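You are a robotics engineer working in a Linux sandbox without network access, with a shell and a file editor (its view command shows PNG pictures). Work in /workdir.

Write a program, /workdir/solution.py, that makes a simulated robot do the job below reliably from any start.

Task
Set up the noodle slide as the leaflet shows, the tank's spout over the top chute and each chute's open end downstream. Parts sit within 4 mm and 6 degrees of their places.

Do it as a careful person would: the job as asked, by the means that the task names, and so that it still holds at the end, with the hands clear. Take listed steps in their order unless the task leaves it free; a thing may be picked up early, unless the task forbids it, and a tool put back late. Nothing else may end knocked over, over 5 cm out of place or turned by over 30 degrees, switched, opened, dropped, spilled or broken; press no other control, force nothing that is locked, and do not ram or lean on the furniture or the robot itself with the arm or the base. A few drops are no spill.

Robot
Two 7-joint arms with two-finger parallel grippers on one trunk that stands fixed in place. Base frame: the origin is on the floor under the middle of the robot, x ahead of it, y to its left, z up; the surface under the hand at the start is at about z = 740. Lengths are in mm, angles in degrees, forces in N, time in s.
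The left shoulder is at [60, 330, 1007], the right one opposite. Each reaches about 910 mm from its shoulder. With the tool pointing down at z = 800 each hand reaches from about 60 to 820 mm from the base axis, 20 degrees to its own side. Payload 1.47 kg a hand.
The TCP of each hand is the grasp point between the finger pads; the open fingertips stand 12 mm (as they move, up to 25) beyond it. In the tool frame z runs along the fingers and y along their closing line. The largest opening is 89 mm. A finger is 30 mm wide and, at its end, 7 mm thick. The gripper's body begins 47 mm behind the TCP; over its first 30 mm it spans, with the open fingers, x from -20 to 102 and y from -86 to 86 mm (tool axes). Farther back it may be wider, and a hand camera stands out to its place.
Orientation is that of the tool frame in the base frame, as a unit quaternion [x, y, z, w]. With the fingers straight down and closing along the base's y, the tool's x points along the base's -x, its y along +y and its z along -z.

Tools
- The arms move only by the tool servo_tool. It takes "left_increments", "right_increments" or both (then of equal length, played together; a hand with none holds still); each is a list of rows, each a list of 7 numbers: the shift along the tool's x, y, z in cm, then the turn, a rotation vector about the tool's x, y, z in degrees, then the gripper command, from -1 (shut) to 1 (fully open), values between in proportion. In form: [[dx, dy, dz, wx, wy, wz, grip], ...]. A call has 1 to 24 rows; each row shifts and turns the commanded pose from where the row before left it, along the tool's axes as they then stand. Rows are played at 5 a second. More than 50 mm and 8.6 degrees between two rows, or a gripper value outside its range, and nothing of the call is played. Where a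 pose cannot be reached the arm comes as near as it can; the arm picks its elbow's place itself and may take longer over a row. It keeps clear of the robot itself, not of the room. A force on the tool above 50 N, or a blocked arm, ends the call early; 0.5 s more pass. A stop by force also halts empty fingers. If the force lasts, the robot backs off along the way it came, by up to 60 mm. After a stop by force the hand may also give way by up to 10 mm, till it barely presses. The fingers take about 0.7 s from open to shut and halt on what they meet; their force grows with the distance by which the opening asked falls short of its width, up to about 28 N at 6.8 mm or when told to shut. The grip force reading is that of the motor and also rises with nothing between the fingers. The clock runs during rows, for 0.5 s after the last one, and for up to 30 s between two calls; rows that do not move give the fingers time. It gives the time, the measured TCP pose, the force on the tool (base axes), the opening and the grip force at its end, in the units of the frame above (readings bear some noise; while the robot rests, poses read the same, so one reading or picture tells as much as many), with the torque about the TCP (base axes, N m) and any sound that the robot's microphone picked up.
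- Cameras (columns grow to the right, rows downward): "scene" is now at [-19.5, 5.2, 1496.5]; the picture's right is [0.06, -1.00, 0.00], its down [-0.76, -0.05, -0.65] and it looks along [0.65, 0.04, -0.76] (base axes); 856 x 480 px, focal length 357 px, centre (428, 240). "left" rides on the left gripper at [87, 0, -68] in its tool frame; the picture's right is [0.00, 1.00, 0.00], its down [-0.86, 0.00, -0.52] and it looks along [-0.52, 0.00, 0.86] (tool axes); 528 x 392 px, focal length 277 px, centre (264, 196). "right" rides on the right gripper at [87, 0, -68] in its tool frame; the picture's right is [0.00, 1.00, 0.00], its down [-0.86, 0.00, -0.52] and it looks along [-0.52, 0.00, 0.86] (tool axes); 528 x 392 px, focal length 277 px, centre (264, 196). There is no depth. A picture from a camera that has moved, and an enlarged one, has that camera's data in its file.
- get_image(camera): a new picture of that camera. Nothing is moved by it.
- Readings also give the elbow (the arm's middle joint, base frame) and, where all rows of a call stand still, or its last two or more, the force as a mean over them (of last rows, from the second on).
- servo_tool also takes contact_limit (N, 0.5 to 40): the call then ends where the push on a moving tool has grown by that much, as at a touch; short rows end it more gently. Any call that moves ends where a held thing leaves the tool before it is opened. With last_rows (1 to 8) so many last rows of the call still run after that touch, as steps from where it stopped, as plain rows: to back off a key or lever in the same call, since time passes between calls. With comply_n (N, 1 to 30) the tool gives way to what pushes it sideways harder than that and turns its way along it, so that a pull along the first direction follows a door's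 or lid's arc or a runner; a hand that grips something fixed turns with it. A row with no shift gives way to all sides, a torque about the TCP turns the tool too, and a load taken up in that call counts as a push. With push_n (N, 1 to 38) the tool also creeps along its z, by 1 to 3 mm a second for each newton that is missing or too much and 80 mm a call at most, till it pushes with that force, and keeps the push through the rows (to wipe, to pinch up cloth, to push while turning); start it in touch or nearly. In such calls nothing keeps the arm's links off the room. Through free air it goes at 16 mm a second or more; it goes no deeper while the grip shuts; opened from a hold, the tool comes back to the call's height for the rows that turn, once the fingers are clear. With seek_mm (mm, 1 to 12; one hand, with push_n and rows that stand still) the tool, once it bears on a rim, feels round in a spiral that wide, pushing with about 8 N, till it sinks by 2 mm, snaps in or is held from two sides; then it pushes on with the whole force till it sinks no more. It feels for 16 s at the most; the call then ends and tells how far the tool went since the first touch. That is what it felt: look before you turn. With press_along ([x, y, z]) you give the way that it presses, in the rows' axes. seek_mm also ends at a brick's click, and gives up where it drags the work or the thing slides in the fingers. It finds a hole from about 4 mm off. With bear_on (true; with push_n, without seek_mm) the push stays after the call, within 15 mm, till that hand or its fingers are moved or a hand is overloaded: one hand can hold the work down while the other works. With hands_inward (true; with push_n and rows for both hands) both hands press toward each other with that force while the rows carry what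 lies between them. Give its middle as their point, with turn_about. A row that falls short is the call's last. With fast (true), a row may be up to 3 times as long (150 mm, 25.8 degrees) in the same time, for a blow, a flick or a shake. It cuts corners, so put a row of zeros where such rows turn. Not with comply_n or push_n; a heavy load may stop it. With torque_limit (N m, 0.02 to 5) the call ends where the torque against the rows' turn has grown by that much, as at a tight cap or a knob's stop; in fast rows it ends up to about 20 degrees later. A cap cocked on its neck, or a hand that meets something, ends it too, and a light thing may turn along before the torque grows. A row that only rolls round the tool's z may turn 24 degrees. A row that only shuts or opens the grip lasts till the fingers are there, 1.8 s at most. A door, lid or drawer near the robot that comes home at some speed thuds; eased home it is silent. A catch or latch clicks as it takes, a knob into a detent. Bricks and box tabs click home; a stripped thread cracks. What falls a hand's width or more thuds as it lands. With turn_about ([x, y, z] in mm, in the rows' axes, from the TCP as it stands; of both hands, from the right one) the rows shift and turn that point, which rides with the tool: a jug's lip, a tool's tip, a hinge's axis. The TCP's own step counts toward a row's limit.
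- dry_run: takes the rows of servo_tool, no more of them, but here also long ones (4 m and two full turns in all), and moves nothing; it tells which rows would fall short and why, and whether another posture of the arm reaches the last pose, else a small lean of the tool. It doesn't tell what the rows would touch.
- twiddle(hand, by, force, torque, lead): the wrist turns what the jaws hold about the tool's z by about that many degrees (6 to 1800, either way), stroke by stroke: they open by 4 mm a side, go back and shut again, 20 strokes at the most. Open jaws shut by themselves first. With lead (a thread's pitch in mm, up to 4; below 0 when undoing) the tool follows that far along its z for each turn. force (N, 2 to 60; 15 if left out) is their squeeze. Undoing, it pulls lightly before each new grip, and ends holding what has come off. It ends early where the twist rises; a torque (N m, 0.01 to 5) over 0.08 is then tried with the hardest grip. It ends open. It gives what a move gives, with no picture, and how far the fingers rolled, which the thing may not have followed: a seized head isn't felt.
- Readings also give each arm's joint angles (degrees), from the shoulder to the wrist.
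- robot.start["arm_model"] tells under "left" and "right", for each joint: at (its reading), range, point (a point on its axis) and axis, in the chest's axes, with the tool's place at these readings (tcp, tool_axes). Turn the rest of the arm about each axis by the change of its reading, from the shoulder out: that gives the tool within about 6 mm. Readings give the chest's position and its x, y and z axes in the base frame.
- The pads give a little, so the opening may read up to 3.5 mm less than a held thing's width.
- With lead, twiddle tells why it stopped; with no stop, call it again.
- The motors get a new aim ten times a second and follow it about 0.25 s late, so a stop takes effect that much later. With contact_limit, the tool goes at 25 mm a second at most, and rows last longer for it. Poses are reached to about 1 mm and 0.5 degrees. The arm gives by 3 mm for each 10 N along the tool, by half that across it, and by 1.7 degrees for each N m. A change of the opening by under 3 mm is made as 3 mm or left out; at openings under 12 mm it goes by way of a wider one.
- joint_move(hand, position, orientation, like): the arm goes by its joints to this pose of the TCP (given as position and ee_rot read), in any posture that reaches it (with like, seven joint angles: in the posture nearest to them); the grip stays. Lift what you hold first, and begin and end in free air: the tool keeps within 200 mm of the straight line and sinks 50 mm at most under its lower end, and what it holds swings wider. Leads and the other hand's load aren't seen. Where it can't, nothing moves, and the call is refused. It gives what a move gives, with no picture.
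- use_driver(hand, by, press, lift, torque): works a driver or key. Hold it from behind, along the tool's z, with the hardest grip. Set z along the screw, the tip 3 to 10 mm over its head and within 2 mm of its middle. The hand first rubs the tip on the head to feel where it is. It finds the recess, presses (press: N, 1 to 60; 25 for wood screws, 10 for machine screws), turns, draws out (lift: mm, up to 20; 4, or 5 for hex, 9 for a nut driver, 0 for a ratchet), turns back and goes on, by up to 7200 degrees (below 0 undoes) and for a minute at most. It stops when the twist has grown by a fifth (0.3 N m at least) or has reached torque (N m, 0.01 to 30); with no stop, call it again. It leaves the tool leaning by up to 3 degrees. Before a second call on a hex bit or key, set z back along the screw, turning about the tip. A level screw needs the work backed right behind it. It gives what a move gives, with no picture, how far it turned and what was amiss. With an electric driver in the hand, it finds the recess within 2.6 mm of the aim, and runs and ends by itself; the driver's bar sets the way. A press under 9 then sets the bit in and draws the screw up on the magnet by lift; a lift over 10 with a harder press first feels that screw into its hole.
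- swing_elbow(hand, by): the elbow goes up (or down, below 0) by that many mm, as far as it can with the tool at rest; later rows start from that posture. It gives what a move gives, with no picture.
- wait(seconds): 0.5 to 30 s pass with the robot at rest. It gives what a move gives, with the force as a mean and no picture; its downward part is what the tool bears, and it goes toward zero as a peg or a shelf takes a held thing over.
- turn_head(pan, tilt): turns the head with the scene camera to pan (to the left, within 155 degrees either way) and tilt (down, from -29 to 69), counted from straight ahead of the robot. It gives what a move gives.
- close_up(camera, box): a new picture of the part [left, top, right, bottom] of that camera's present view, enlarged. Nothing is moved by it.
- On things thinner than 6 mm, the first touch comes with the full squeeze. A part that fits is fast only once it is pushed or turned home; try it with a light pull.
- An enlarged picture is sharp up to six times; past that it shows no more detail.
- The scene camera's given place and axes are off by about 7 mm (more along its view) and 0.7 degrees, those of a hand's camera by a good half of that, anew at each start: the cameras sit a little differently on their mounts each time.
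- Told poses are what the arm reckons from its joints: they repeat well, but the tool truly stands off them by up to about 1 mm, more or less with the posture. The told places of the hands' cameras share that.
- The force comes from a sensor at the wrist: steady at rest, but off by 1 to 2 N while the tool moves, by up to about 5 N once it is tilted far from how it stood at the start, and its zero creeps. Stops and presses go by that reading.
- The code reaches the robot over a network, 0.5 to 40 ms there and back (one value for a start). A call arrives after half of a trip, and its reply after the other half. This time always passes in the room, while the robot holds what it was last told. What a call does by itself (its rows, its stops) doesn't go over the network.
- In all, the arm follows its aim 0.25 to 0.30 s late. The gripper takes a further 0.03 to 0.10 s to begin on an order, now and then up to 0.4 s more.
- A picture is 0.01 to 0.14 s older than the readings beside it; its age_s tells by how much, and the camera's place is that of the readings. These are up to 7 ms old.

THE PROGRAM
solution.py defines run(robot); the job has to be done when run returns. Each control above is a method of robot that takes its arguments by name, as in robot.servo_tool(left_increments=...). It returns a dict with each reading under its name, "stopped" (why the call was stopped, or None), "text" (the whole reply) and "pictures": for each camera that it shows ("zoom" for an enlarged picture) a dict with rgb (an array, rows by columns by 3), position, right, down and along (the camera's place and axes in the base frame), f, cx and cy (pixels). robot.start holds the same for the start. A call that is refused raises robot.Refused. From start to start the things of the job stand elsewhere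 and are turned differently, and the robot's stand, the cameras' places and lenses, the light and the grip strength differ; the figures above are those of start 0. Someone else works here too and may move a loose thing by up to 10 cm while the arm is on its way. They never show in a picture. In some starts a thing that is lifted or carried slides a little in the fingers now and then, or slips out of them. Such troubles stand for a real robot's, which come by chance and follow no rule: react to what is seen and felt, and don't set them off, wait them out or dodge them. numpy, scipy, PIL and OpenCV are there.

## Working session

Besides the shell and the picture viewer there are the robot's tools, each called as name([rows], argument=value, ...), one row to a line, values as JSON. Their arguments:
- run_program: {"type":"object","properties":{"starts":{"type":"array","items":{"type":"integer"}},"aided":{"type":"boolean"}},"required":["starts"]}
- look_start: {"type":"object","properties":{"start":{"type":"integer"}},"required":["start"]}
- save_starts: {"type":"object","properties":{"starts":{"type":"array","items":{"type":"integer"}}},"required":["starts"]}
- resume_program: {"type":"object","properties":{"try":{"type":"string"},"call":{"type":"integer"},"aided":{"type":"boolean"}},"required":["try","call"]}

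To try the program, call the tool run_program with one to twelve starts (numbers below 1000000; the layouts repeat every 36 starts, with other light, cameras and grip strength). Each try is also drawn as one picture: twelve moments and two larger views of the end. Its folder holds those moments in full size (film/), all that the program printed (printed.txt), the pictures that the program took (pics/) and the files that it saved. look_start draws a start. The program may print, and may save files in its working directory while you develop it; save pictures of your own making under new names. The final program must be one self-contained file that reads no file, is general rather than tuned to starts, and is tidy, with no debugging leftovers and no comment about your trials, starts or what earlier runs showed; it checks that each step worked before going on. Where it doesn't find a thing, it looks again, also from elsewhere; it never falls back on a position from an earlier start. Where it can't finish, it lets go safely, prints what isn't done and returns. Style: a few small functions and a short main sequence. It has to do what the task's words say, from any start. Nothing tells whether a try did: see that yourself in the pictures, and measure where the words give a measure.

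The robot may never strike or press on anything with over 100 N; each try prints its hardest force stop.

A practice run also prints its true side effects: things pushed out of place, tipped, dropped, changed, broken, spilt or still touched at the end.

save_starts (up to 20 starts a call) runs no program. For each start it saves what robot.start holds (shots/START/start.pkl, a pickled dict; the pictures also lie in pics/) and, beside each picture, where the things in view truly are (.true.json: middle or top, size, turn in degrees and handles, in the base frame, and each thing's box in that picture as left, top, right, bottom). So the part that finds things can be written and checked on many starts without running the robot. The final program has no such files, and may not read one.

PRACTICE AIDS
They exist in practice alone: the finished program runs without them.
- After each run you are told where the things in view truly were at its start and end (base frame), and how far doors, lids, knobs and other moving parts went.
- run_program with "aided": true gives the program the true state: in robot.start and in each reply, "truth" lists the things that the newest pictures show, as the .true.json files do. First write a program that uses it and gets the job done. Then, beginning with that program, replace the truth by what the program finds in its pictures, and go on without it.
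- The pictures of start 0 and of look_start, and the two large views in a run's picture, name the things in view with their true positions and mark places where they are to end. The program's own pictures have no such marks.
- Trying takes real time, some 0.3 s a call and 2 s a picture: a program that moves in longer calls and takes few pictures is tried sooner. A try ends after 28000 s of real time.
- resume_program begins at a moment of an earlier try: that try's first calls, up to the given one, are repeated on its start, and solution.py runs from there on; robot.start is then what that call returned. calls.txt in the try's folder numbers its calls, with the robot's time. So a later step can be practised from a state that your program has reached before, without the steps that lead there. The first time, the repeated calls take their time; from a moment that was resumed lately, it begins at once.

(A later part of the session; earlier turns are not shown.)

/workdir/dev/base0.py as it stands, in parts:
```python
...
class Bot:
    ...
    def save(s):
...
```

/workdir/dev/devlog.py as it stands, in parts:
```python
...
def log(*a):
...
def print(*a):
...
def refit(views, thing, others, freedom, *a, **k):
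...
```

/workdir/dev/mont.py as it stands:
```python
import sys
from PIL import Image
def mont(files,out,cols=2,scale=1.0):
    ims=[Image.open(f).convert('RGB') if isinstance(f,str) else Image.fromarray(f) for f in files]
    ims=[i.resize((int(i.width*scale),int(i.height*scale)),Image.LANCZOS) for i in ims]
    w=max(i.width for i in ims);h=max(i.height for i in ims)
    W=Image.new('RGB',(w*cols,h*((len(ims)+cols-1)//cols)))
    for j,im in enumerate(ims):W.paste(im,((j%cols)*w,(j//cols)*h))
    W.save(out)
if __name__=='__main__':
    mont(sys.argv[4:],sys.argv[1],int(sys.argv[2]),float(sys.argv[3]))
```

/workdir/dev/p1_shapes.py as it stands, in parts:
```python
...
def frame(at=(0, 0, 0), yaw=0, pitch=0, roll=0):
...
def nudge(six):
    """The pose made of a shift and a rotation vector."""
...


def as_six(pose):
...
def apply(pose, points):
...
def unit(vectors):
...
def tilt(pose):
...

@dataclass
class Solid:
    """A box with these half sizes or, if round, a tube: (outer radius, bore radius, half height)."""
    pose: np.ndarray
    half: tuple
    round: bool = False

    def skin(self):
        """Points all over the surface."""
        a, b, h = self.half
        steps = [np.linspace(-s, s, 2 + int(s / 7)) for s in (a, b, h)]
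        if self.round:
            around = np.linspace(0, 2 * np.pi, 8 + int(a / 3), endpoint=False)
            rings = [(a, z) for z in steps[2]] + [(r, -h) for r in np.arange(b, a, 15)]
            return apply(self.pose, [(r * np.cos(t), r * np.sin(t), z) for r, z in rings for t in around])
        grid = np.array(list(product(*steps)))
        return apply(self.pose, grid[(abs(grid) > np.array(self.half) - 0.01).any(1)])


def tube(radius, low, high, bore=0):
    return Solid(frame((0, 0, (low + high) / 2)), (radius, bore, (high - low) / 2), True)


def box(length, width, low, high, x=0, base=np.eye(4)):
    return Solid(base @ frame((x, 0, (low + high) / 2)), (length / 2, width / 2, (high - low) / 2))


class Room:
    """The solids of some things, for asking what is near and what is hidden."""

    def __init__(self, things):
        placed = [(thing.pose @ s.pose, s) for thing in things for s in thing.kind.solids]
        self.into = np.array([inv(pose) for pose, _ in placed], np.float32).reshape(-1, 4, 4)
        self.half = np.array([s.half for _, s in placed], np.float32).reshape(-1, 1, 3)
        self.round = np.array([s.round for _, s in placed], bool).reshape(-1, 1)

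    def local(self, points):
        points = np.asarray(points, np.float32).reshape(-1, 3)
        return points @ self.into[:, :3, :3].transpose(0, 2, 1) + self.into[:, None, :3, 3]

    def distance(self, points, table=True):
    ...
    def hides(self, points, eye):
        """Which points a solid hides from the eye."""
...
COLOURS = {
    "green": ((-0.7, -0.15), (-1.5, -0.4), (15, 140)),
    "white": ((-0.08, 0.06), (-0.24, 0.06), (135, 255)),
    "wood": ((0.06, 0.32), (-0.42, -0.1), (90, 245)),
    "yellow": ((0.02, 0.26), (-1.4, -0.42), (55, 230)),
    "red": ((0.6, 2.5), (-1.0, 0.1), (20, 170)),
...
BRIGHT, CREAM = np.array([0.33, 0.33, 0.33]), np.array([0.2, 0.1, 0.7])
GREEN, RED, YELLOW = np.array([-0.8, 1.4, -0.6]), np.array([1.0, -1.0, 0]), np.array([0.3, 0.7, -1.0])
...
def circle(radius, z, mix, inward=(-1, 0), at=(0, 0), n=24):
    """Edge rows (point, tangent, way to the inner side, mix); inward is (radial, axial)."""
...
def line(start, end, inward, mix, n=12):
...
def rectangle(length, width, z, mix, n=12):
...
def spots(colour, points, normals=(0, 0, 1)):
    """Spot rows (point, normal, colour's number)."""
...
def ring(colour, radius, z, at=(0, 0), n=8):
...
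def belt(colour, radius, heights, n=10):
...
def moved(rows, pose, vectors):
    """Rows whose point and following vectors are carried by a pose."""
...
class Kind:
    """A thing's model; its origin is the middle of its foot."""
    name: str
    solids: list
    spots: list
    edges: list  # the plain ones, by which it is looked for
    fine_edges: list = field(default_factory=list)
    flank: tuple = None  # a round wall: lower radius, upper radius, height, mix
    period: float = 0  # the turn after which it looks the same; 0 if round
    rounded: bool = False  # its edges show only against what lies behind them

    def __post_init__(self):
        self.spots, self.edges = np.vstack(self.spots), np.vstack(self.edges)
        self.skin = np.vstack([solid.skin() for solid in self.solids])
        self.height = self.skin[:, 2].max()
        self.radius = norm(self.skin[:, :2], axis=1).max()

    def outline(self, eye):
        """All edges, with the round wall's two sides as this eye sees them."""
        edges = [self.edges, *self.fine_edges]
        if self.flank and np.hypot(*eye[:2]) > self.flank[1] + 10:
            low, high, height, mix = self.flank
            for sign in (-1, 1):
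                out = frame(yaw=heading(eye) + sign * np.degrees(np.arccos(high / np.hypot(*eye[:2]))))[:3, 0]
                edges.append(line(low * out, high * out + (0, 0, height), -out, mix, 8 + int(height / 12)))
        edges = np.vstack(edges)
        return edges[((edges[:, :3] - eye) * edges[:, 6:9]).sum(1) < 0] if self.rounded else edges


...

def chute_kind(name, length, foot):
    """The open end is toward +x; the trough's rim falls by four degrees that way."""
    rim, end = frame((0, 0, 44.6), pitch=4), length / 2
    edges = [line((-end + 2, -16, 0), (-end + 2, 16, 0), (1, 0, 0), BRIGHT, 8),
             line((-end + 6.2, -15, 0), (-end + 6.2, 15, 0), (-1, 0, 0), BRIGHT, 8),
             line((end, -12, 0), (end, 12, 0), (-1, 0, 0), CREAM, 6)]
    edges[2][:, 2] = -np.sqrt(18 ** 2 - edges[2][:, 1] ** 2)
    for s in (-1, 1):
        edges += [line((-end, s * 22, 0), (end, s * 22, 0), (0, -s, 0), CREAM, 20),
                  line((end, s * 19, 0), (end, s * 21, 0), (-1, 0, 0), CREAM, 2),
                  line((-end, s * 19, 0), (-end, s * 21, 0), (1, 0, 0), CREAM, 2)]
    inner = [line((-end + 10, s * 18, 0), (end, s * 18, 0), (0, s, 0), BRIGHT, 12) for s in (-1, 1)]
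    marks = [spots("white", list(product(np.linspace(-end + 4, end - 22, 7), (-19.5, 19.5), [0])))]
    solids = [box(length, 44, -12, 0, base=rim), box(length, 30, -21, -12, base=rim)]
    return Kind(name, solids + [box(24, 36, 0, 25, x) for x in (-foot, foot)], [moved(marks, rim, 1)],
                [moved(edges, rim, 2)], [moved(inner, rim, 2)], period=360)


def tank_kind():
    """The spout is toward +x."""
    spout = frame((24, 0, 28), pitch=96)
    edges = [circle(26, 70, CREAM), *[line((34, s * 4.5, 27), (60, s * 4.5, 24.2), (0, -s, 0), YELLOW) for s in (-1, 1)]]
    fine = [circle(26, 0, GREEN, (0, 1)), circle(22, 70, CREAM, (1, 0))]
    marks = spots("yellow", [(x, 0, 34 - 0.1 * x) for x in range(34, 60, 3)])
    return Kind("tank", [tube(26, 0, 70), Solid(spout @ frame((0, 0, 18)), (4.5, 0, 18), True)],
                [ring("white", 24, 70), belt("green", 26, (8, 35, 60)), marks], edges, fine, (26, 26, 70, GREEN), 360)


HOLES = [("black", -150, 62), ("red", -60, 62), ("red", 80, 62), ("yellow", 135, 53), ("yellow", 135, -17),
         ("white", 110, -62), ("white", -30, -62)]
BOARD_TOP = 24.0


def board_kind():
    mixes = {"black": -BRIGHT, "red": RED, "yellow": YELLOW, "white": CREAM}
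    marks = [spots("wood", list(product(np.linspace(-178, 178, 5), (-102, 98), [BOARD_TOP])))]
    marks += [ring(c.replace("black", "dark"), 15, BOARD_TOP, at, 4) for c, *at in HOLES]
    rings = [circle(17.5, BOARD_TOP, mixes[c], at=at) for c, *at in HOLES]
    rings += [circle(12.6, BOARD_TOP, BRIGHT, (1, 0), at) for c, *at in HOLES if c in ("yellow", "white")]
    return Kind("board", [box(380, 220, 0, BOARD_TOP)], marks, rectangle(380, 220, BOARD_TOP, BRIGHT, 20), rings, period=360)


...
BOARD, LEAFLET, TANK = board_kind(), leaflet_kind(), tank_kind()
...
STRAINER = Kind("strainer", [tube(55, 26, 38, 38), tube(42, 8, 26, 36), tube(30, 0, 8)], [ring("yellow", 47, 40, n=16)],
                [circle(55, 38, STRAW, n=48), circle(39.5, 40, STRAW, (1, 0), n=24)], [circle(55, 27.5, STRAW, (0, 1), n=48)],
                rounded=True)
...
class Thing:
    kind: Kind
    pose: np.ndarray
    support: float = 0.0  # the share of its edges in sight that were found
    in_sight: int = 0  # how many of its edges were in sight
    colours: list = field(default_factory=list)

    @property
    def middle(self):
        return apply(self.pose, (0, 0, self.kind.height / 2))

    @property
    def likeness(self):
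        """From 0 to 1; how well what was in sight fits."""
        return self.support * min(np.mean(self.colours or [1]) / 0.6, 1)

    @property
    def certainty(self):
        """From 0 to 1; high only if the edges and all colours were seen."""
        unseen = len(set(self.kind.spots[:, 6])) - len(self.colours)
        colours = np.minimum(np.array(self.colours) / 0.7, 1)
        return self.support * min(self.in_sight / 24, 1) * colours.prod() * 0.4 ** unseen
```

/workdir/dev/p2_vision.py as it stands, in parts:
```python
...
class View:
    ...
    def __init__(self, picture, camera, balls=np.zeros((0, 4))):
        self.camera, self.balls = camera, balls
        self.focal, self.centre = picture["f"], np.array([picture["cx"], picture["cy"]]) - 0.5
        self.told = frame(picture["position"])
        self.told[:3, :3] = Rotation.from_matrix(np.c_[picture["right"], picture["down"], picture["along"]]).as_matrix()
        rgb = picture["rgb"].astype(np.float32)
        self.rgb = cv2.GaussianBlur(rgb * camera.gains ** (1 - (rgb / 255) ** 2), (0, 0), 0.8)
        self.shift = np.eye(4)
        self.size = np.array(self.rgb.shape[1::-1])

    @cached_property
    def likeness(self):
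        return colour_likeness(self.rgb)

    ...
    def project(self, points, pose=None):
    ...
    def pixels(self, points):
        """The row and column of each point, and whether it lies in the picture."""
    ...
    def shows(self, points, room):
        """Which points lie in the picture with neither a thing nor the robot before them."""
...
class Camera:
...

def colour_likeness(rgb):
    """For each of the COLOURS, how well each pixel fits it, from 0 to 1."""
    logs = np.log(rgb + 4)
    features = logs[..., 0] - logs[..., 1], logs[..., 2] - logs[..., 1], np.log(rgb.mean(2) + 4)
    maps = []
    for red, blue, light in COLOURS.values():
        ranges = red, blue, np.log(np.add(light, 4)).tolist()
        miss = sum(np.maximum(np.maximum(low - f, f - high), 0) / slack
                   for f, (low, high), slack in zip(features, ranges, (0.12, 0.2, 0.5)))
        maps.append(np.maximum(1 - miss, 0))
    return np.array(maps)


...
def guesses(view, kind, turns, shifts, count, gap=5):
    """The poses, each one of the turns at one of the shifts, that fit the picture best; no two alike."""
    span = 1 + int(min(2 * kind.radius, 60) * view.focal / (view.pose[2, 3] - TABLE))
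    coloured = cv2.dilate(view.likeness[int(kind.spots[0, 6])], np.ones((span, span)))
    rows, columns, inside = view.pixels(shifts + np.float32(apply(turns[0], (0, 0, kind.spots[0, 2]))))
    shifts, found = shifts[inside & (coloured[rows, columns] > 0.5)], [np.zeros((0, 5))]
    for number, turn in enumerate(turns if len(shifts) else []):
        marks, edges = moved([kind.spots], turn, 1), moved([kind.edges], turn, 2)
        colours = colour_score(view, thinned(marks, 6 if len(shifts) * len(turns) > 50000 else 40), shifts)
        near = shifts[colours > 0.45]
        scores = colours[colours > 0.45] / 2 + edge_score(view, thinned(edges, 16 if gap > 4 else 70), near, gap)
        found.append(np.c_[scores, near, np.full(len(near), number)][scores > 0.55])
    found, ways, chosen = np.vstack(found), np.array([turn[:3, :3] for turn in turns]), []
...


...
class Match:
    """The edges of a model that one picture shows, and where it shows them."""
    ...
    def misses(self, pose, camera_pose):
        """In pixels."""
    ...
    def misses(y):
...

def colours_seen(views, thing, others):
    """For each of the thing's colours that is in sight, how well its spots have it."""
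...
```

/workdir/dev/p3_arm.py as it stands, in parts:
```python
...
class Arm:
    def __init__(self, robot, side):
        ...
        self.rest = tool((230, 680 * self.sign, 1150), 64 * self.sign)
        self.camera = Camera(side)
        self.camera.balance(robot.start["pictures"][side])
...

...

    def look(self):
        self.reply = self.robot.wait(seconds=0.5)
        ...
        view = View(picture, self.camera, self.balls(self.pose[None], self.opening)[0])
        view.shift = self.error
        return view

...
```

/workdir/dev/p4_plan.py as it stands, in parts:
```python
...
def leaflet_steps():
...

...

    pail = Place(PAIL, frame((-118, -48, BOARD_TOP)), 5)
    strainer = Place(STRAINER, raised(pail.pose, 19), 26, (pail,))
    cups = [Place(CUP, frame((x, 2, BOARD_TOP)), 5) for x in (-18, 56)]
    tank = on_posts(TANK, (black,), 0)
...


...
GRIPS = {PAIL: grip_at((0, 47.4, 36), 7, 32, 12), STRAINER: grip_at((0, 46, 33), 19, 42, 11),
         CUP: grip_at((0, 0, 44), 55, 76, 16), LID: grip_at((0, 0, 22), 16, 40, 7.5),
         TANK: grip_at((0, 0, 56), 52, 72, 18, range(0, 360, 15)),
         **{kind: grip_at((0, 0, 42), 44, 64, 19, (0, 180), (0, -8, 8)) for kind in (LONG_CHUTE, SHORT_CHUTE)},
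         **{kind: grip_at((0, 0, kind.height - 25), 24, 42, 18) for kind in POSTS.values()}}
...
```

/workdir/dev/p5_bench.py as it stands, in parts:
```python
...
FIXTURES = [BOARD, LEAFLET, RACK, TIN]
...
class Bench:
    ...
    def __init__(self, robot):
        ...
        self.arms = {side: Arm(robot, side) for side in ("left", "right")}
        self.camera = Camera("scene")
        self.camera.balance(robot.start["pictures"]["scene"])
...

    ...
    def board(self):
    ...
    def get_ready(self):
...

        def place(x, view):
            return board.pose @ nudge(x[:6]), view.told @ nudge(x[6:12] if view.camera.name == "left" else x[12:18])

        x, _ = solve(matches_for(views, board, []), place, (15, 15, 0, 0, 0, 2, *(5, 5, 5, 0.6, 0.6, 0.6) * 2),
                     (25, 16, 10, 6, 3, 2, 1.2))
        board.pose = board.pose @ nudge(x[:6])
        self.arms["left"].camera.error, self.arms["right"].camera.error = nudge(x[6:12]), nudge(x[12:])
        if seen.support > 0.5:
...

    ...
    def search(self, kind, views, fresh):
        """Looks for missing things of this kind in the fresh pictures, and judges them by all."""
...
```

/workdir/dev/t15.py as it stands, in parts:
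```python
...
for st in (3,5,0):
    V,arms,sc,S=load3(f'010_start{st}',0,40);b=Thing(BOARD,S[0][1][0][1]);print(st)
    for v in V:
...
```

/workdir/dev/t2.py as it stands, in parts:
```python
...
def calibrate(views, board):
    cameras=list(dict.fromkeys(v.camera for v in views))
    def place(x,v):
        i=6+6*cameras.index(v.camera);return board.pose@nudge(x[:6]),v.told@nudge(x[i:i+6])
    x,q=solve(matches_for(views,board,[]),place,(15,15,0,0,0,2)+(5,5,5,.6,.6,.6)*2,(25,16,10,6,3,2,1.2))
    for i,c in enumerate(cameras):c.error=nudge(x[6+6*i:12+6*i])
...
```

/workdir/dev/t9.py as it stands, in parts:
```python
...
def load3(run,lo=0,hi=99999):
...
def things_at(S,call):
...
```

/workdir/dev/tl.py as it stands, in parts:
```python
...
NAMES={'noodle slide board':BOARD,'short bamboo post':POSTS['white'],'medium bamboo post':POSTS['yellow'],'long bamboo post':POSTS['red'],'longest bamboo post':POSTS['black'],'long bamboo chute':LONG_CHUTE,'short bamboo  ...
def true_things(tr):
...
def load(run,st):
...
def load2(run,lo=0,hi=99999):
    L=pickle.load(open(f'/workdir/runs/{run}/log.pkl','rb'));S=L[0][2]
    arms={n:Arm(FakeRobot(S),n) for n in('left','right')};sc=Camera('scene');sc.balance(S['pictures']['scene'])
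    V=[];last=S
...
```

```bash
cd /workdir/dev; python3 - <<'E'
s=open('p1_shapes.py').read()
s=s.replace("""    flank: tuple = None  # a round wall: lower radius, upper radius, height, mix
""","""    rods: list = field(default_factory=list)  # round rods: the radius, and edge rows along the middle
""")
i=s.index("    def outline(self, eye):");j=s.index("def chute_kind")
s=s[:i]+'''    def outline(self, eye, fine=True):
        """The edges, with both sides of each rod as this eye sees them."""
        edges = [self.edges, *self.fine_edges * fine]
        for (radius, rows), side in product(self.rods, (-1, 1)):
            if fine or radius > 4:
                middle, along = rows[:, :3], rows[:, 3:6]
                across = np.cross(along, eye - middle)
                near = np.minimum(radius / (norm(across, axis=1, keepdims=True) + 1e-9), 1)
                out = np.cross(unit(across), along) * near + side * unit(across) * np.sqrt(1 - near ** 2)
                edges.append(np.c_[middle + radius * out, along, -out, rows[:, 9:]])
        edges = np.vstack(edges)
        return edges[((edges[:, :3] - eye) * edges[:, 6:9]).sum(1) < 0] if self.rounded else edges


def rod(radius, start, end, mix, n=12):
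    return radius, line(start, end, (0, 0, 0), mix, n)


def post_kind(name, length, band):
    marks = [ring("white", 8, length), belt(band, 12, [length - 12.5], 24),
             belt("green", 12, np.r_[length - 5, length - 21, np.linspace(30, length - 32, 4)])]
    fine = [circle(12, z, GREEN, (0, way), n=n) for z, way, n in ((0, 1, 36), (length - 16, -1, 24), (length - 9, 1, 24))]
    rods = [rod(12, (0, 0, 0), (0, 0, length - 18), GREEN, 8 + length // 12), (0.9, circle(12, length / 2 + 0.2, CREAM))]
    return Kind(name, [tube(12, 0, length), tube(5, length, length + 8.5)], marks, [circle(12, length, CREAM)], fine, rods)


'''+s[j:]
i=s.index("def tank_kind");j=s.index("HOLES = ")
s=s[:i]+'''def tank_kind():
    """The spout is toward +x."""
    spout = Solid(frame((42, 0, 26.1), pitch=96), (4.5, 0, 18), True)
    marks = [ring("white", 24, 70), belt("green", 26, (8, 35, 60)), spots("yellow", [(x, 0, 34 - x / 10) for x in range(34, 60, 3)])]
    return Kind("tank", [tube(26, 0, 70), spout], marks, [circle(26, 70, CREAM)],
                [circle(26, 0, GREEN, (0, 1)), circle(22, 70, CREAM, (1, 0))],
                [rod(26, (0, 0, 0), (0, 0, 70), GREEN, 10), rod(4.5, (34, 0, 27), (60, 0, 24.2), YELLOW)], 360)


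'''+s[j:]
s=s.replace("""BOARD_TOP = 24.0
""","""BOARD_TOP = 24.0
PAIL_RING, CUP_RINGS = (-118, -48), [(-18, 2), (56, 2)]
""")
s=s.replace("""    return Kind("board", [box(380, 220, 0, BOARD_TOP)], marks, rectangle(380, 220, BOARD_TOP, BRIGHT, 20), rings, period=360)""",
"""    rods = [(2.5, circle(r, BOARD_TOP + 2.5, -BRIGHT, at=at, n=r)) for r, at in [(54, PAIL_RING), *product([27], CUP_RINGS)]]
    return Kind("board", [box(380, 220, 0, BOARD_TOP)], marks, rectangle(380, 220, BOARD_TOP, BRIGHT, 30), rings, rods, 360)""")
open('p1_shapes.py','w').write(s)
s=open('p4_plan.py').read()
s=s.replace("frame((-118, -48, BOARD_TOP))","frame((*PAIL_RING, BOARD_TOP))").replace("frame((x, 2, BOARD_TOP)), 5) for x in (-18, 56)]","frame((*at, BOARD_TOP)), 5) for at in CUP_RINGS]")
open('p4_plan.py','w').write(s)
E
cat > t18.py <<'E'
from t9 import *
from scipy.optimize import minimize
data=[]
for st in (0,1,2,4,5):
    V,arms,sc,S=load3(f'010_start{st}',0,40);b=Thing(BOARD,S[0][1][0][1])
    rods=BOARD.rods;BOARD.rods=[]
    for v in V[1:]:data.append((v,refit([v],b,[],(3,3,3,1,1,1),(5,3,2,1.2)).pose))
    BOARD.rods=rods
for at,R in ((PAIL_RING,54),(CUP_RINGS[0],27),(CUP_RINGS[1],27)):
    p=np.array([*at,R,2.5,2.5])
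    def edges(p,v,pose):
        k=Kind('x',BOARD.solids,[BOARD.spots],[np.zeros((0,12))],rods=[(p[3],circle(p[2],24+p[4],-BRIGHT,at=p[:2],n=36))]);return k.outline(apply(inv(pose),v.pose[:3,3]))
    for reach in(3,2,1.2):
        M=[]
        for v,pose in data:
            m=Match(v,edges(p,v,pose));m.search(pose,v.pose,reach);m.found&=v.pixels(apply(pose,m.edges[:,:3]))[2];M.append(m)
        def res(p):
            o=[]
            for m,(v,pose) in zip(M,data):m.edges=edges(p,v,pose);o.append((m.misses(pose,v.pose)/m.scale)[m.found])
            return np.concatenate(o)
        from scipy.optimize import least_squares
        p=least_squares(res,p,loss='cauchy',f_scale=.5,max_nfev=6).x
    print(p,np.median(abs(res(p))),len(res(p)))
E
python3 t18.py
```

```text
[-118.04  -47.75   51.13    2.58    1.73] 0.2763460124665637 2653
[-17.98   2.24  26.42   2.55   1.74] 0.2395070913170947 2662
[56.04  2.24 26.42  2.59  1.83] 0.22358610598139395 2763
```

```bash
cd /workdir/dev; python3 - <<'E'
s=open('p1_shapes.py').read()
s=s.replace("""(2.5, circle(r, BOARD_TOP + 2.5, -BRIGHT, at=at, n=r)) for r, at in [(54, PAIL_RING), *product([27], CUP_RINGS)]]""",
"""(2.55, circle(r, BOARD_TOP + 1.8, -BRIGHT, at=at, n=int(r))) for r, at in [(51.1, PAIL_RING), *product([26.4], CUP_RINGS)]]""")
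s=s.replace("""    colours: list = field(default_factory=list)

    @property
    def middle""","""    colours: list = field(default_factory=list)
    shift: np.ndarray = None  # from where the first picture's camera was thought to be to where it was

    @property
    def middle""")
open('p1_shapes.py','w').write(s)

s=open('p2_vision.py').read()
s=s.replace("""        self.size = np.array(self.rgb.shape[1::-1])
""","""        self.size = np.array(self.rgb.shape[1::-1])
        self.light = 1.0  # less where the hand shades the thing of interest
""").replace("return colour_likeness(self.rgb)","return colour_likeness(self.rgb, self.light)")
s=s.replace("def colour_likeness(rgb):","def colour_likeness(rgb, light):").replace("""    for red, blue, light in COLOURS.values():
        ranges = red, blue, np.log(np.add(light, 4)).tolist()""","""    for red, blue, (dimmest, brightest) in COLOURS.values():
        ranges = red, blue, np.log([dimmest * light + 4, brightest + 4]).tolist()""")
s=s.replace("""    name: str
    gains:""","""    name: str
    slack: tuple  # how far one of its pictures may be shifted and turned from where it is told to be
    gains:""")
s=s.replace("""        marks, edges = moved([kind.spots], turn, 1), moved([kind.edges], turn, 2)
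""","""        eye = apply(inv(turn), view.pose[:3, 3] - shifts.mean(0))
        marks, edges = moved([kind.spots], turn, 1), kind.outline(eye, fine=False)
        edges = moved([edges[~kind.room.hides(edges[:, :3], eye)]], turn, 2)
""")
i=s.index("@dataclass\nclass Match");j=s.index("def colours_seen")
s=s[:i]+'''@dataclass
class Match:
    """The edges of a thing that one picture shows, and where it shows them."""
    view: View
    thing: Thing
    edges: np.ndarray
    found: np.ndarray = None
    at: np.ndarray = None
    normals: np.ndarray = None
    scale: np.ndarray = None
    fits: np.ndarray = None

    def search(self, pose, camera_pose, reach):
        """Looks across each edge, as far as reach (mm), for the steepest step of its colour mix."""
        view, points = self.view, apply(pose, self.edges[:, :3])
        uv = view.project(points, camera_pose)
        along, inward = (view.project(points + self.edges[:, i:i + 3] @ pose[:3, :3].T, camera_pose) - uv for i in (3, 6))
        normals = unit(along[:, ::-1] * (-1, 1))
        self.normals = normals * np.sign((normals * inward).sum(1, keepdims=True))
        self.scale = view.focal / norm(points - camera_pose[:3, 3], axis=1)
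        span = max(reach * np.median(self.scale), 2)
        offsets = np.arange(-span - 1.5, span + 1.6, 0.5)
        tracks = [np.float32((uv + aside * along)[:, None] + offsets[:, None] * self.normals[:, None]) for aside in (-1.2, 0, 1.2)]
        colours = np.mean([cv2.remap(view.rgb, track, None, cv2.INTER_LINEAR, borderMode=cv2.BORDER_REPLICATE) for track in tracks], axis=0)
        profile = (colours * self.edges[:, None, 9:]).sum(2)
        slope = profile[:, 4:] - profile[:, :-4]
        before, here, after = slope[:, :-2], slope[:, 1:-1], slope[:, 2:]
        peaks = np.sqrt(np.maximum(here, 0)) * (here >= before) * (here > after) * np.exp(-(offsets[3:-3] / span) ** 2)
        k = np.arange(len(uv)), peaks.argmax(1)
        fine = 0.25 * (before[k] - after[k]) / np.minimum(before[k] - 2 * here[k] + after[k], -1e-6)
        self.found = (peaks[k] > 0) & (here[k] > 3 + colours.mean((1, 2)) / 40)
        self.at = uv + (offsets[3:-3][k[1]] + np.clip(fine, -0.5, 0.5))[:, None] * self.normals

    def misses(self, pose, camera_pose, glare):
        """In pixels; bright parts look larger than they are by the glare."""
        off = self.view.project(apply(pose, self.edges[:, :3]), camera_pose) - self.at
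        return (off * self.normals).sum(1) - glare * np.sign(self.edges[:, 9:].sum(1).round(1))


def matches_for(views, thing, others):
    room, matches = Room([thing, *others]), []
    for view in views:
        edges = thing.kind.outline(apply(inv(thing.pose), view.pose[:3, 3]))
        edges = edges[view.shows(apply(thing.pose, edges[:, :3]), room)]
        if len(edges) >= 6:
            matches.append(Match(view, thing, edges))
    return matches


def solve(matches, place, freedom, reaches):
    """Fits numbers x, each free by about its freedom; place(x, match) gives the thing's and the camera's pose."""
    freedom = np.r_[freedom, 0.4]
    x, free = np.zeros(len(freedom)), np.flatnonzero(freedom)

    def misses(y):
        return np.concatenate([m.misses(*place(y, m), y[-1]) for m in matches])

    for reach in reaches:
        for match in matches:
            match.search(*place(x, match), reach)
        found, scale = (np.concatenate([getattr(m, name) for m in matches]) for name in ("found", "scale"))
        miss = misses(x)
        slopes = np.array([(misses(x + 0.01 * np.eye(len(x))[i]) - miss) / 0.01 for i in free]).T
        noise, step = np.hypot(NOISE[0], NOISE[1] * scale), np.zeros(len(free))
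        for _ in range(4):
            weight = found / noise ** 2 / (1 + ((miss + slopes @ step) / np.maximum(reach * scale / 3, NOISE[2] * noise)) ** 2) ** 2
            step = -np.linalg.solve(slopes.T @ (slopes * weight[:, None]) + np.diag(freedom[free] ** -2.0),
                                    slopes.T @ (weight * miss) + x[free] / freedom[free] ** 2)
        x[free] += step
    for m in matches:
        m.fits = m.found & (abs(m.misses(*place(x, m), x[-1])) < 0.6 + 0.6 * m.scale)
    return x[:-1]


NOISE = [0.6, 0.2, 1]


def refit(views, thing, others, freedom, reaches=(10, 6, 3, 2, 1.2), axes=None, anchors=()):
    """The thing fitted to its edges, with how well the pictures bear it out.

    It may shift along and turn about the given axes: by default the base's, through its middle.
    The anchors are things that stand firm and by which the pictures are set right."""
    middle = frame(thing.middle)
    axes = middle if axes is None else axes
    own, local, back = matches_for(views, thing, others), inv(axes) @ thing.pose, inv(middle)
    if not own:
        return Thing(thing.kind, thing.pose, shift=np.eye(4))
    firm = [m for anchor in anchors for m in matches_for(views, anchor, [t for t in (thing, *others) if t is not anchor])]
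    cameras = list(dict.fromkeys(view.camera for view in views))

    def shift(x, camera):
        return middle @ nudge(x[6 + 6 * cameras.index(camera):][:6]) @ back

    def fitted_pose(x):
        return shift(x, cameras[0]) @ axes @ nudge(x[:6]) @ local

    def place(x, match):
        return fitted_pose(x) if match.thing is thing else match.thing.pose, shift(x, match.view.camera) @ match.view.pose

    loose = bool(firm) or len({m.view.camera for m in own}) > 1
    x = solve(own + firm, place, np.r_[freedom, np.ravel([camera.slack for camera in cameras]) * loose], reaches)
    fits = np.concatenate([m.fits for m in own])
    fitted = Thing(thing.kind, fitted_pose(x), fits.mean(), len(fits), shift=shift(x, cameras[0]))
    fitted.colours = colours_seen(views, fitted, others)
    return fitted


'''+s[j:]
open('p2_vision.py','w').write(s)

s=open('p1_shapes.py').read()
s=s.replace("""        self.radius = norm(self.skin[:, :2], axis=1).max()
""","""        self.radius = norm(self.skin[:, :2], axis=1).max()

    @cached_property
    def room(self):
        return Room([Thing(self, np.eye(4))])
""")
open('p1_shapes.py','w').write(s)
s=open('p3_arm.py').read()
s=s.replace("Camera(side)","Camera(side, (1.5, 1.5, 1, 0.2, 0.2, 0.2))")
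s=s.replace("    def look(self):","    def look(self, light=1.0):").replace("        view.shift = self.error\n","        view.shift, view.light = self.error, light\n")
open('p3_arm.py','w').write(s)
s=open('p5_bench.py').read()
s=s.replace('Camera("scene")','Camera("scene", (0.7, 0.7, 0.5, 0, 0, 0.1))')
s=s.replace("""        def place(x, view):
            return board.pose @ nudge(x[:6]), view.told @ nudge(x[6:12] if view.camera.name == "left" else x[12:18])

        x, _ = solve(matches_for(views, board, []), place, (15, 15, 0, 0, 0, 2, *(5, 5, 5, 0.6, 0.6, 0.6) * 2),
                     (25, 16, 10, 6, 3, 2, 1.2))
""","""        def place(x, match):
            mount = nudge(x[6:12] if match.view.camera.name == "left" else x[12:18])
            return board.pose @ nudge(x[:6]), frame(x[18 + 3 * views.index(match.view):][:3]) @ match.view.told @ mount

        freedom = (15, 15, 0, 0, 0, 2, *(5, 5, 5, 0.6, 0.6, 0.6) * 2, *[0.3] * 3 * len(views))
        x = solve(matches_for(views, board, []), place, freedom, (25, 16, 10, 6, 3, 2, 1.2))
""").replace("nudge(x[6:12]), nudge(x[12:])","nudge(x[6:12]), nudge(x[12:18])")
open('p5_bench.py','w').write(s)
s=open('tl.py').read()
s=s.replace("sc=Camera('scene')","sc=Camera('scene',(0.7, 0.7, 0.5, 0, 0, 0.1))")
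open('tl.py','w').write(s)
s=open('t2.py').read()
s=s.replace("def place(x,v):\n        i=","def place(x,m):\n        v=m.view;i=").replace("x,q=solve(","q=0;x=solve(")
open('t2.py','w').write(s)
E
cat > t19.py <<'E'
"benchmark of in-hand fits on run 010"
from t9 import *
import collections
def cases():
    out=[]
    for st in (0,1,2,3,4,5):
        run=f'010_start{st}';V,arms,sc,S=load3(run,45,470)
        for v,w in zip(V,V[1:]):
            if v.camera.name!='scene' and w.camera.name=='scene' and w.call==v.call+1 and v.truth:
                a=arms[v.camera.name];a.reply=v.reply;th=things_at(S,v.call)
                T=[t for t in v.truth if t['name'] in NAMES and norm(np.array(t['centre'])[:2]-a.pose[:2,3])<75 and t['name']!='noodle slide board']
                if not T or v.reply[v.camera.name+'_grasp_force']<5:continue
                t=max(T,key=lambda t:-norm(np.array(t['centre'][:2])-a.pose[:2,3])+.3*t['centre'][2]);k=NAMES[t['name']]
                if abs(a.opening-GRIPS[k].width)>4:continue
                # others: truth where it is known
                known=[x for x in true_things(w.truth) if norm(x.middle-t['centre'])>6 and x.kind is not BOARD]
                oth=[o for o in th if o.kind in FIXTURES]+known
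                v.light=.35;v.likeness;w.likeness;v.likeness=v.likeness.astype(np.float16);w.likeness=w.likeness.astype(np.float16)
                out.append((st,v,w,a.pose,k,np.array(t['centre']),t['tilt'],oth))
        del V
    return out
def bench(C,kinds,free,reaches=(6,4,3,2,1.2),verbose=False):
    rng=np.random.default_rng(0);E=collections.defaultdict(list)
    for st,v,w,ap,k,c,tl_,oth in C:
        if not any(n in k.name for n in kinds):continue
        h=k.height+(2 if k is STRAINER else 0)
        P=frame(c-(0,0,h/2)+rng.normal(0,1,3));board=[o for o in oth if o.kind is BOARD]
        r=refit([v,w],Thing(k,P),oth,free,reaches,ap,anchors=board)
        tb=[x for x in true_things(w.truth) if x.kind is BOARD][0]
        e=apply(r.pose,(0,0,h/2))-c-(board[0].middle-tb.middle)
        E[k.name.split()[-1]].append([*e,tilt(r.pose)-tl_,r.support,r.likeness])
        if verbose:print(st,v.call,k.name,e,'tilt %.1f/%d sup %.2f n%d'%(tilt(r.pose),tl_,r.support,r.in_sight),np.round(r.colours,1),as_six(r.shift@frame(c))[:3]-c)
    for k,e in E.items():e=np.array(e);print(k,len(e),'rms',np.sqrt((e[:,:4]**2).mean(0)),'max',abs(e[:,:4]).max(0),'sup/like min',e[:,4:].min(0),'mean',e[:,4:].mean(0))
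if __name__=='__main__':
    C=cases()
    bench(C,['post'],(3,1,3,1.5,4,1.5),verbose=True)
    bench(C,['cup'],(3,1,3,1.5,4,1.5));bench(C,['pail','strainer'],(2,2,2,5,4,2),(9,6,4,3,2,1.2))
E
python3 t19.py
```

```text
1 186 short post [-1.31 -0.58 -0.7 ] tilt 1.5/0 sup 0.60 n214 [0.4 0.9] [-0.28  1.23 -0.37]
1 192 short post [-0.41  0.84 -0.39] tilt 0.6/1 sup 0.50 n185 [0.4 0.4] [-0.79  2.04 -0.58]
1 198 short post [0.82 0.78 3.36] tilt 1.1/1 sup 0.65 n165 [0.3 0.9] [-0.81  2.55 -0.07]
1 204 short post [0.64 0.92 2.75] tilt 0.1/2 sup 0.63 n166 [0.2 0.9] [-0.58  2.71 -0.09]
1 212 short post [0.01 1.78 2.84] tilt 0.5/2 sup 0.64 n168 [0.2 0.9] [-0.48  2.7  -0.14]
1 220 short post [-0.06  1.48  2.62] tilt 0.4/1 sup 0.66 n167 [0.2 0.9] [-0.58  2.56 -0.11]
1 228 short post [-0.08  1.46  3.4 ] tilt 0.0/2 sup 0.67 n158 [0.2 0.9] [-0.64  2.55 -0.21]
1 260 short post [-0.88  1.07 -0.48] tilt 0.5/0 sup 0.68 n182 [0.6 0.8] [-0.76  2.76  0.24]
1 266 short post [-0.52  0.27 -0.64] tilt 0.5/1 sup 0.59 n200 [0.5 0.5] [-0.66  2.02 -0.25]
1 272 short post [-1.46  0.74 -0.67] tilt 3.1/2 sup 0.59 n206 [0.5 0.5] [-0.78  2.02 -0.12]
1 278 short post [-1.09  0.25 -0.35] tilt 0.9/1 sup 0.54 n201 [0.5 0.5] [-0.51  2.14 -0.2 ]
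1 284 short post [-1.09 -0.01 -0.21] tilt 2.9/2 sup 0.58 n205 [0.5 0.5] [-0.85  1.95 -0.09]
1 290 short post [-0.4   0.27 -1.19] tilt 1.0/1 sup 0.56 n200 [0.6 0.4] [-0.66  2.   -0.29]
1 313 longest post [-2.02 -0.44 -0.27] tilt 0.2/0 sup 0.67 n232 [0.2 0.9 0.9] [-1.3   0.87 -0.86]
1 319 longest post [ 0.27  0.43 -0.53] tilt 0.2/0 sup 0.73 n243 [0.3 0.8 0.7] [ 0.35  0.9  -0.33]
1 325 longest post [0.5  0.38 0.15] tilt 0.6/1 sup 0.72 n240 [0.2 0.9 0.7] [ 0.3   0.81 -0.37]
1 337 longest post [ 0.4  -0.24 -0.75] tilt 0.8/1 sup 0.75 n249 [0.1 1.  0.9] [ 0.2   0.6  -0.17]
1 343 longest post [ 0.45 -0.47 -0.78] tilt 0.2/0 sup 0.73 n255 [0.  1.  0.9] [ 0.44  0.78 -0.19]
1 351 longest post [ 0.68 -0.07 -0.87] tilt 0.3/0 sup 0.73 n256 [0.1 1.  0.9] [ 0.33  0.51 -0.27]
1 359 longest post [ 0.33 -0.67 -0.7 ] tilt 0.4/0 sup 0.75 n245 [0.1 1.  0.9] [ 0.31  0.51 -0.33]
1 367 longest post [ 0.02 -0.84 -0.79] tilt 0.3/0 sup 0.78 n250 [0.  1.  0.9] [ 0.29  0.66 -0.26]
1 401 longest post [ 0.48 -0.14 -0.17] tilt 0.2/0 sup 0.72 n273 [0.1 1.  0.9] [ 0.2  -0.86 -0.23]
1 407 longest post [ 0.53  0.37 -0.47] tilt 0.2/0 sup 0.71 n266 [0.  1.  0.8] [ 0.54 -0.56 -0.44]
1 432 medium post [-2.47  0.51 -0.26] tilt 0.6/1 sup 0.71 n231 [0.4 0.5 0.8] [-0.47  0.54  0.27]
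1 438 medium post [-0.41 -0.01 -0.3 ] tilt 0.4/0 sup 0.64 n243 [0.3 0.5 0.7] [-0.41  1.38 -0.59]
5 211 short post [-3.77 -1.13 -2.55] tilt 0.4/0 sup 0.56 n210 [0.4 0.7] [-2.37  0.72 -1.25]
5 217 short post [-1.11  1.36 -0.41] tilt 1.1/0 sup 0.54 n190 [0.5 0.5] [-1.39  2.11  0.33]
5 223 short post [-0.44  0.86 -0.58] tilt 0.5/2 sup 0.53 n210 [0.5 0.5] [-1.81  2.16  0.22]
post 28 rms [1.14 0.8  1.46 0.83] max [3.77 1.78 3.4  1.98] sup/like min [0.5  0.35] mean [0.65 0.6 ]
cup 24 rms [0.99 0.78 0.75 0.83] max [2.3  2.86 1.64 1.33] sup/like min [0.8  0.32] mean [0.9  0.63]
pail 48 rms [2.11 2.03 0.81 0.36] max [4.23 5.48 3.28 1.13] sup/like min [0.67 0.51] mean [0.89 0.83]
strainer 18 rms [1.33 1.23 0.68 1.44] max [3.4  3.02 1.33 3.98] sup/like min [0.45 0.45] mean [0.6 0.6]
```

```bash
cd /workdir/dev; cat > t20.py <<'E'
from t19 import *
C=cases();C=[c for c in C if norm(c[5][:2]-[o for o in c[7] if o.kind is BOARD][0].middle[:2])<200]
bench(C[:],['pail','strainer'],(2,2,2,5,4,2),(9,6,4,3,2,1.2),True)
E
python3 t20.py | awk 'NR%2==0' | cut -c1-120
```

```text
0 83 pail [1.12 0.13 0.18] tilt 0.2/0 sup 0.83 n65 [0.5] [ 0.51  0.93 -0.11]
0 119 strainer [1.36 0.21 0.57] tilt 0.4/1 sup 0.53 n62 [0.9] [0.49 0.78 0.01]
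1 94 strainer [ 2.15  0.46 -1.34] tilt 0.8/1 sup 0.67 n69 [0.9] [-0.4   0.49 -0.57]
2 90 strainer [ 0.96 -2.95 -0.4 ] tilt 4.1/1 sup 0.55 n64 [0.8] [-0.55 -1.03  0.12]
2 102 strainer [ 0.67 -1.86 -0.2 ] tilt 5.7/3 sup 0.58 n57 [0.7] [-0.45 -0.91  0.31]
2 114 strainer [-0.92 -0.8  -0.07] tilt 3.6/3 sup 0.58 n60 [0.7] [-0.61 -0.76  0.13]
3 71 pail [1.38 0.65 0.23] tilt 0.2/0 sup 0.91 n115 [0.5] [ 3.23  3.75 -0.92]
3 85 pail [ 1.72  0.3  -0.11] tilt 0.4/1 sup 0.90 n113 [0.5] [ 3.33  3.88 -0.7 ]
3 101 pail [ 1.6   0.83 -0.46] tilt 0.5/0 sup 0.91 n116 [0.5] [ 3.42  3.97 -0.77]
3 153 pail [ 1.24  0.73 -0.71] tilt 1.1/1 sup 0.92 n118 [0.5] [ 3.44  3.82 -0.84]
3 169 pail [ 1.99  0.86 -0.61] tilt 0.4/0 sup 0.89 n119 [0.5] [ 3.39  3.75 -0.97]
3 224 pail [ 1.47  0.7  -0.16] tilt 0.7/1 sup 0.88 n116 [0.6] [ 3.21  3.95 -0.8 ]
3 240 pail [1.66 0.63 0.24] tilt 0.3/0 sup 0.89 n115 [0.6] [ 3.32  4.04 -0.82]
3 295 pail [ 1.7   1.05 -0.19] tilt 0.6/1 sup 0.88 n118 [0.6] [ 3.13  3.74 -0.8 ]
3 311 pail [ 1.62  0.11 -0.08] tilt 0.1/0 sup 0.91 n117 [0.5] [ 3.11  3.93 -0.95]
3 360 pail [ 1.24  0.71 -0.63] tilt 0.7/1 sup 0.89 n117 [0.5] [ 3.27  3.75 -0.85]
3 376 pail [ 1.6   0.32 -0.17] tilt 0.2/0 sup 0.88 n117 [0.5] [ 3.17  3.95 -0.72]
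4 72 pail [-0.08 -0.47 -0.32] tilt 0.1/0 sup 0.90 n115 [0.7] [ 1.49 -0.09 -1.07]
4 86 pail [-0.31  0.2   0.13] tilt 0.6/0 sup 0.90 n115 [0.8] [ 1.46 -0.12 -0.82]
4 123 strainer [-0.86 -0.16  0.89] tilt 1.2/1 sup 0.63 n51 [0.7] [0.75 0.15 0.08]
4 135 strainer [-0.17 -1.49 -0.46] tilt 2.0/4 sup 0.47 n60 [0.6] [0.78 0.06 0.35]
5 71 pail [ 1.63  0.27 -0.52] tilt 0.2/0 sup 0.90 n115 [0.8] [ 0.96  0.04 -1.4 ]
pail 32 rms [1.41 0.57 0.34 0.35] max [1.99 1.05 0.71 0.6 ] sup/like min [0.81 0.53] mean [0.89 0.8 ]
```

```bash
cd /workdir; grep -E "^  c3(2[6-9]|3[0-4]) " -A1 runs/010_start1/log.txt | grep -v "^--" | cut -c1-200 | grep -v FIT; python3 - <<'E'
import pickle
L=pickle.load(open('/workdir/runs/010_start1/log.pkl','rb'))
r=L[331][2];print({k:v for k,v in r.items() if not k.startswith('left') and k not in('text','pictures','truth')})
print(r['text'][-700:])
print(L[332][1],L[332][2]['text'][:300])
E
```

```text
  c326 close_up {'camera': 'scene', 'box': [267, 147, 472, 262]}
  c327 t=384.1 servo n=2 r [610.7, 160.2, 970.7] q [ 12  45  46  72 -38  51  13] F [-0.3, 0.1, 0.2] w 24.0    
      T [('longest bamboo post', (613.0, 162.0, 880.0), -42.0, 0)]
  c328 t=385.1 servo n=2 r [610.5, 160.8, 971.5] q [ 12  45  46  73 -38  50  14] F [-0.2, 0.1, -0.2] w 24.0    
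      T [('longest bamboo post', (613.0, 163.0, 881.0), -43.0, 0)]
  c329 t=386.0 servo n=2 r [611.4, 160.6, 970.3] q [ 12  45  46  73 -38  50  14] F [0.1, 0.6, -0.4] w 24.0    
      T [('longest bamboo post', (615.0, 163.0, 880.0), -43.0, 1)]
  c330 t=387.9 servo n=12 r [610.8, 160.8, 962.6] q [ 12  45  45  74 -39  48  14] F [-0.4, 0.3, 0.5] w 24.0 {'contact_limit': 5} stopped in row 7 (right hand): the force on the tool changed by as much
      T [('longest bamboo post', (614.0, 163.0, 873.0), -43.0, 1)]
  c331 t=405.0 servo n=1 r [610.7, 164.0, 962.0] q [ 13  45  43  74 -37  48  13] F [-0.2, -1.5, 8.8] w 24.0 {'push_n': 8, 'seek_mm': 3, 'press_along': [-0.43632788325455274, -0.01572322983729214, 0.89
      T [('longest bamboo post', (614.0, 165.0, 872.0), -42.0, 1)]
  c332 t=405.8 servo n=1 r [610.4, 164.1, 962.5] q [ 13  45  43  74 -36  48  13] F [-0.1, 0.4, -0.1] w 24.0    
      T [('longest bamboo post', (613.0, 166.0, 873.0), -43.0, 1)]
  c333 t=406.8 servo n=2 r [610.2, 163.1, 1003.4] q [ 14  43  44  69 -34  53  11] F [0.2, 0.1, -0.2] w 24.0    
      T [('longest bamboo post', (613.0, 165.0, 914.0), -43.0, 1)]
  c334 t=408.1 servo n=4 r [707.5, 80.5, 1002.1] q [ 14  48  36  56 -34  58  17] F [0.7, 0.7, -0.1] w 24.0    
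      T [('longest bamboo post', (711.0, 81.0, 913.0), -59.0, 1)]
{'stopped': None, 't': 405.0, 'right_position': [610.7, 164.0, 962.0], 'right_ee_rot': [0.894, 0.39, 0.207, -0.082], 'right_ft_force': [-0.2, -1.5, 8.8], 'right_mean force': [-0.38, -0.14, 7.5], 'right_torque': [-0.28, -0.08, -0.01], 'right_gripper_width': 24.0, 'right_grasp_force': 27.6, 'right_joint angles': [13.4, 44.8, 43.1, 73.5, -36.8, 48.1, 12.9], 'right_elbow': [279.1, -241.1, 1188.0], "right joints allow a turn about the tool's z of": [200.0, -200.0], 'the right tool went since the first touch': [-0.2, 2.8, -0.7], 'chest position': [-0.3, -0.1, 1006.9], 'chest axes': [[1.0, 0.0, 0.0002], [0.0, 1.0, 0.0001], [-0.0002, -0.0001, 1.0]], 'head pan, tilt': [0.0, 49.9]}
int angles: [-48.5, -15.3, -12.8, 102.1, -3.3, 93.0, 2.9]
left_elbow: [33.0, 317.0, 1302.9]
right_position: [610.7, 164.0, 962.0]
right_ee_rot: [0.894, 0.39, 0.207, -0.082]
right_ft_force: [-0.2, -1.5, 8.8]
right_mean force: [-0.38, -0.14, 7.5]
right_torque: [-0.28, -0.08, -0.01]
right_gripper_width: 24.0
right_grasp_force: 27.6
right_joint angles: [13.4, 44.8, 43.1, 73.5, -36.8, 48.1, 12.9]
right_elbow: [279.1, -241.1, 1188.0]
right joints allow a turn about the tool's z of: [200.0, -200.0]
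the right tool went since the first touch: [-0.2, 2.8, -0.7]
chest position: [-0.3, -0.1, 1006.9]
chest axes: [[1.0, 0.0, 0.0002], [0.0, 1.0, 0.0001], [-0.0002, -0.0001, 1.0]]
head pan, tilt: [0.0, 49.9]
{'right_increments': [[0.3842794615678599, 0.016437596394229103, -0.7983039553761045, 0.0, 0.0, 0.0, -1.0]]} t: 405.8
left_position: [229.7, 680.2, 1150.3]
left_ee_rot: [0.849, 0.529, -0.002, 0.001]
left_ft_force: [-0.3, -0.1, 0.4]
left_torque: [0.02, -0.05, 0.01]
left_gripper_width: 88.7
left_grasp_force: 0.0
left_joint angles: [-48.5, -15.3, -12.8, 102.1, -3.3, 93.0, 2.9]
left_elbow: [33.0, 317.0, 1302.9
```

```bash
cd /workdir/dev; cat > t21.py <<'E'
from tl import *
def P(r,s):
    T=frame(r[s+'_position']);T[:3,:3]=Rotation.from_quat(r[s+'_ee_rot']).as_matrix();return T
D=[]
for st in range(6):
    L=pickle.load(open(f'/workdir/runs/010_start{st}/log.pkl','rb'));last=L[0][2];prev=None
    for i,(n,k,r) in enumerate(L[1:],1):
        if n=='servo_tool':
            s='left' if 'left_increments' in k else 'right';rows=np.array(k[s+'_increments']);a=P(last,s);c=a
            for w in rows:c=c@nudge(w[:6]*(10,10,10,1,1,1))
            b=P(r,s);d=c[:3,3]-a[:3,3];e=b[:3,3]-c[:3,3];er=as_six(b@inv(c))[3:]
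            if not r['stopped'] and len(k)==1:
                D.append(np.r_[st,i,len(rows),norm(d),d,e,er,(prev if prev is not None else np.zeros(6)),as_six(c@inv(a))[3:]])
            prev=np.r_[e,er]
        if 'left_position' in r:last=r
    del L
D=np.array(D);np.save('D.npy',D)
for lo,hi in((0,.01),(.01,.5),(.5,1),(1,2),(2,5),(5,20),(20,100),(100,999)):
    m=(D[:,3]>=lo)&(D[:,3]<hi);d=D[m]
    print(lo,hi,m.sum(),'mean e',d[:,7:10].mean(0),'sd',d[:,7:10].std(0),'rot sd',d[:,10:13].std(0),'e along d %.2f'%np.mean((d[:,7:10]*unit(d[:,4:7])).sum(1)),'corr prev',np.array([np.corrcoef(d[:,7+j],d[:,13+j])[0,1] for j in range(6)]))
print(D[(D[:,0]==1)&(D[:,1]>260)&(D[:,1]<295)][:,[1,2,4,5,6,7,8,9,10,11,12]])
E
python3 t21.py
```

```text
0 0.01 116 mean e [-0.   -0.06  0.06] sd [0.34 0.29 0.78] rot sd [0.16 0.17 0.08] e along d 0.00 corr prev [-0.19 -0.36 -0.07 -0.16 -0.21 -0.29]
0.01 0.5 69 mean e [-0.01  0.02 -0.02] sd [0.37 0.39 0.37] rot sd [0.17 0.19 0.2 ] e along d 0.06 corr prev [-0.39 -0.24 -0.06 -0.4  -0.18 -0.36]
0.5 1 118 mean e [0.04 0.01 0.05] sd [0.41 0.39 0.41] rot sd [0.19 0.21 0.19] e along d 0.28 corr prev [-0.44 -0.38 -0.42 -0.24 -0.34 -0.14]
1 2 47 mean e [ 0.01 -0.01 -0.08] sd [0.42 0.46 0.47] rot sd [0.18 0.19 0.19] e along d 0.31 corr prev [-0.48 -0.39 -0.35 -0.44 -0.27 -0.4 ]
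2 5 46 mean e [ 0.1  -0.03  0.07] sd [0.46 0.4  0.44] rot sd [0.15 0.18 0.17] e along d 0.09 corr prev [-0.25 -0.45 -0.3  -0.18 -0.25 -0.36]
5 20 36 mean e [-0.4   0.04 -0.24] sd [0.42 0.49 1.46] rot sd [0.12 0.18 0.14] e along d -0.54 corr prev [-0.5  -0.16  0.01 -0.33 -0.55 -0.35]
20 100 188 mean e [-0.12 -0.04 -0.16] sd [0.46 0.53 0.76] rot sd [0.15 0.16 0.12] e along d -0.30 corr prev [-0.3  -0.3  -0.34 -0.56 -0.51 -0.32]
100 999 333 mean e [0.13 0.03 0.1 ] sd [0.97 0.88 1.1 ] rot sd [0.17 0.2  0.17] e along d -0.14 corr prev [-0.12 -0.19 -0.09 -0.14 -0.22 -0.25]
[[262.     1.    -0.     0.    20.66   0.2    0.6    0.54   0.03  -0.11   0.  ]
 [263.     3.   109.16  19.03  -0.53   0.64   0.37   0.63   0.06  -0.03  -0.11]
 [264.     1.    -0.64  -0.38 -20.63  -0.66  -0.72  -0.97   0.17   0.01  -0.11]
 [268.     2.     0.04   1.81   0.67  -0.64  -0.01   0.23  -0.08  -0.28   0.07]
 [269.     2.     0.64   0.01  -0.23   0.56   0.09   0.23  -0.12   0.31   0.07]
 [270.     2.    -0.56  -0.09  -0.23   0.56  -0.01   0.23  -0.12   0.31   0.07]
 [274.     2.     0.12   0.15   0.24  -1.12  -0.25  -0.54   0.2   -0.09  -0.02]
 [275.     2.     1.12   0.25   0.54   0.78   0.05  -0.34   0.2   -0.09  -0.02]
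 [276.     2.    -0.78  -0.05   0.34  -0.22   0.05   0.76  -0.24  -0.21  -0.03]
 [280.     2.    -0.21  -0.77  -1.12  -0.29   0.87   0.12   0.09   0.13  -0.06]
 [281.     2.     0.29  -0.87  -0.12   0.81  -0.43  -0.18  -0.02   0.1   -0.06]
 [282.     2.    -0.81   0.43   0.18  -0.19  -0.53   0.02  -0.02   0.1   -0.06]
 [286.     2.     0.68   1.06   0.62  -0.78   0.34  -0.52   0.14  -0.3    0.22]
 [287.     2.     0.78  -0.34   0.52   0.32   0.34   0.48   0.11  -0.19   0.22]
 [288.     2.    -0.32  -0.34  -0.48   0.32   0.14  -0.32   0.13   0.18  -0.28]
 [292.     2.    -0.87  -0.39  -0.06  -0.43  -0.71  -0.04  -0.36  -0.06   0.12]
 [293.     2.     0.43   0.71   0.04   0.27   0.19   0.26   0.11  -0.04   0.12]
 [294.     2.    -0.27  -0.19  -0.26   0.27   0.19   0.16   0.11  -0.04   0.12]]
```

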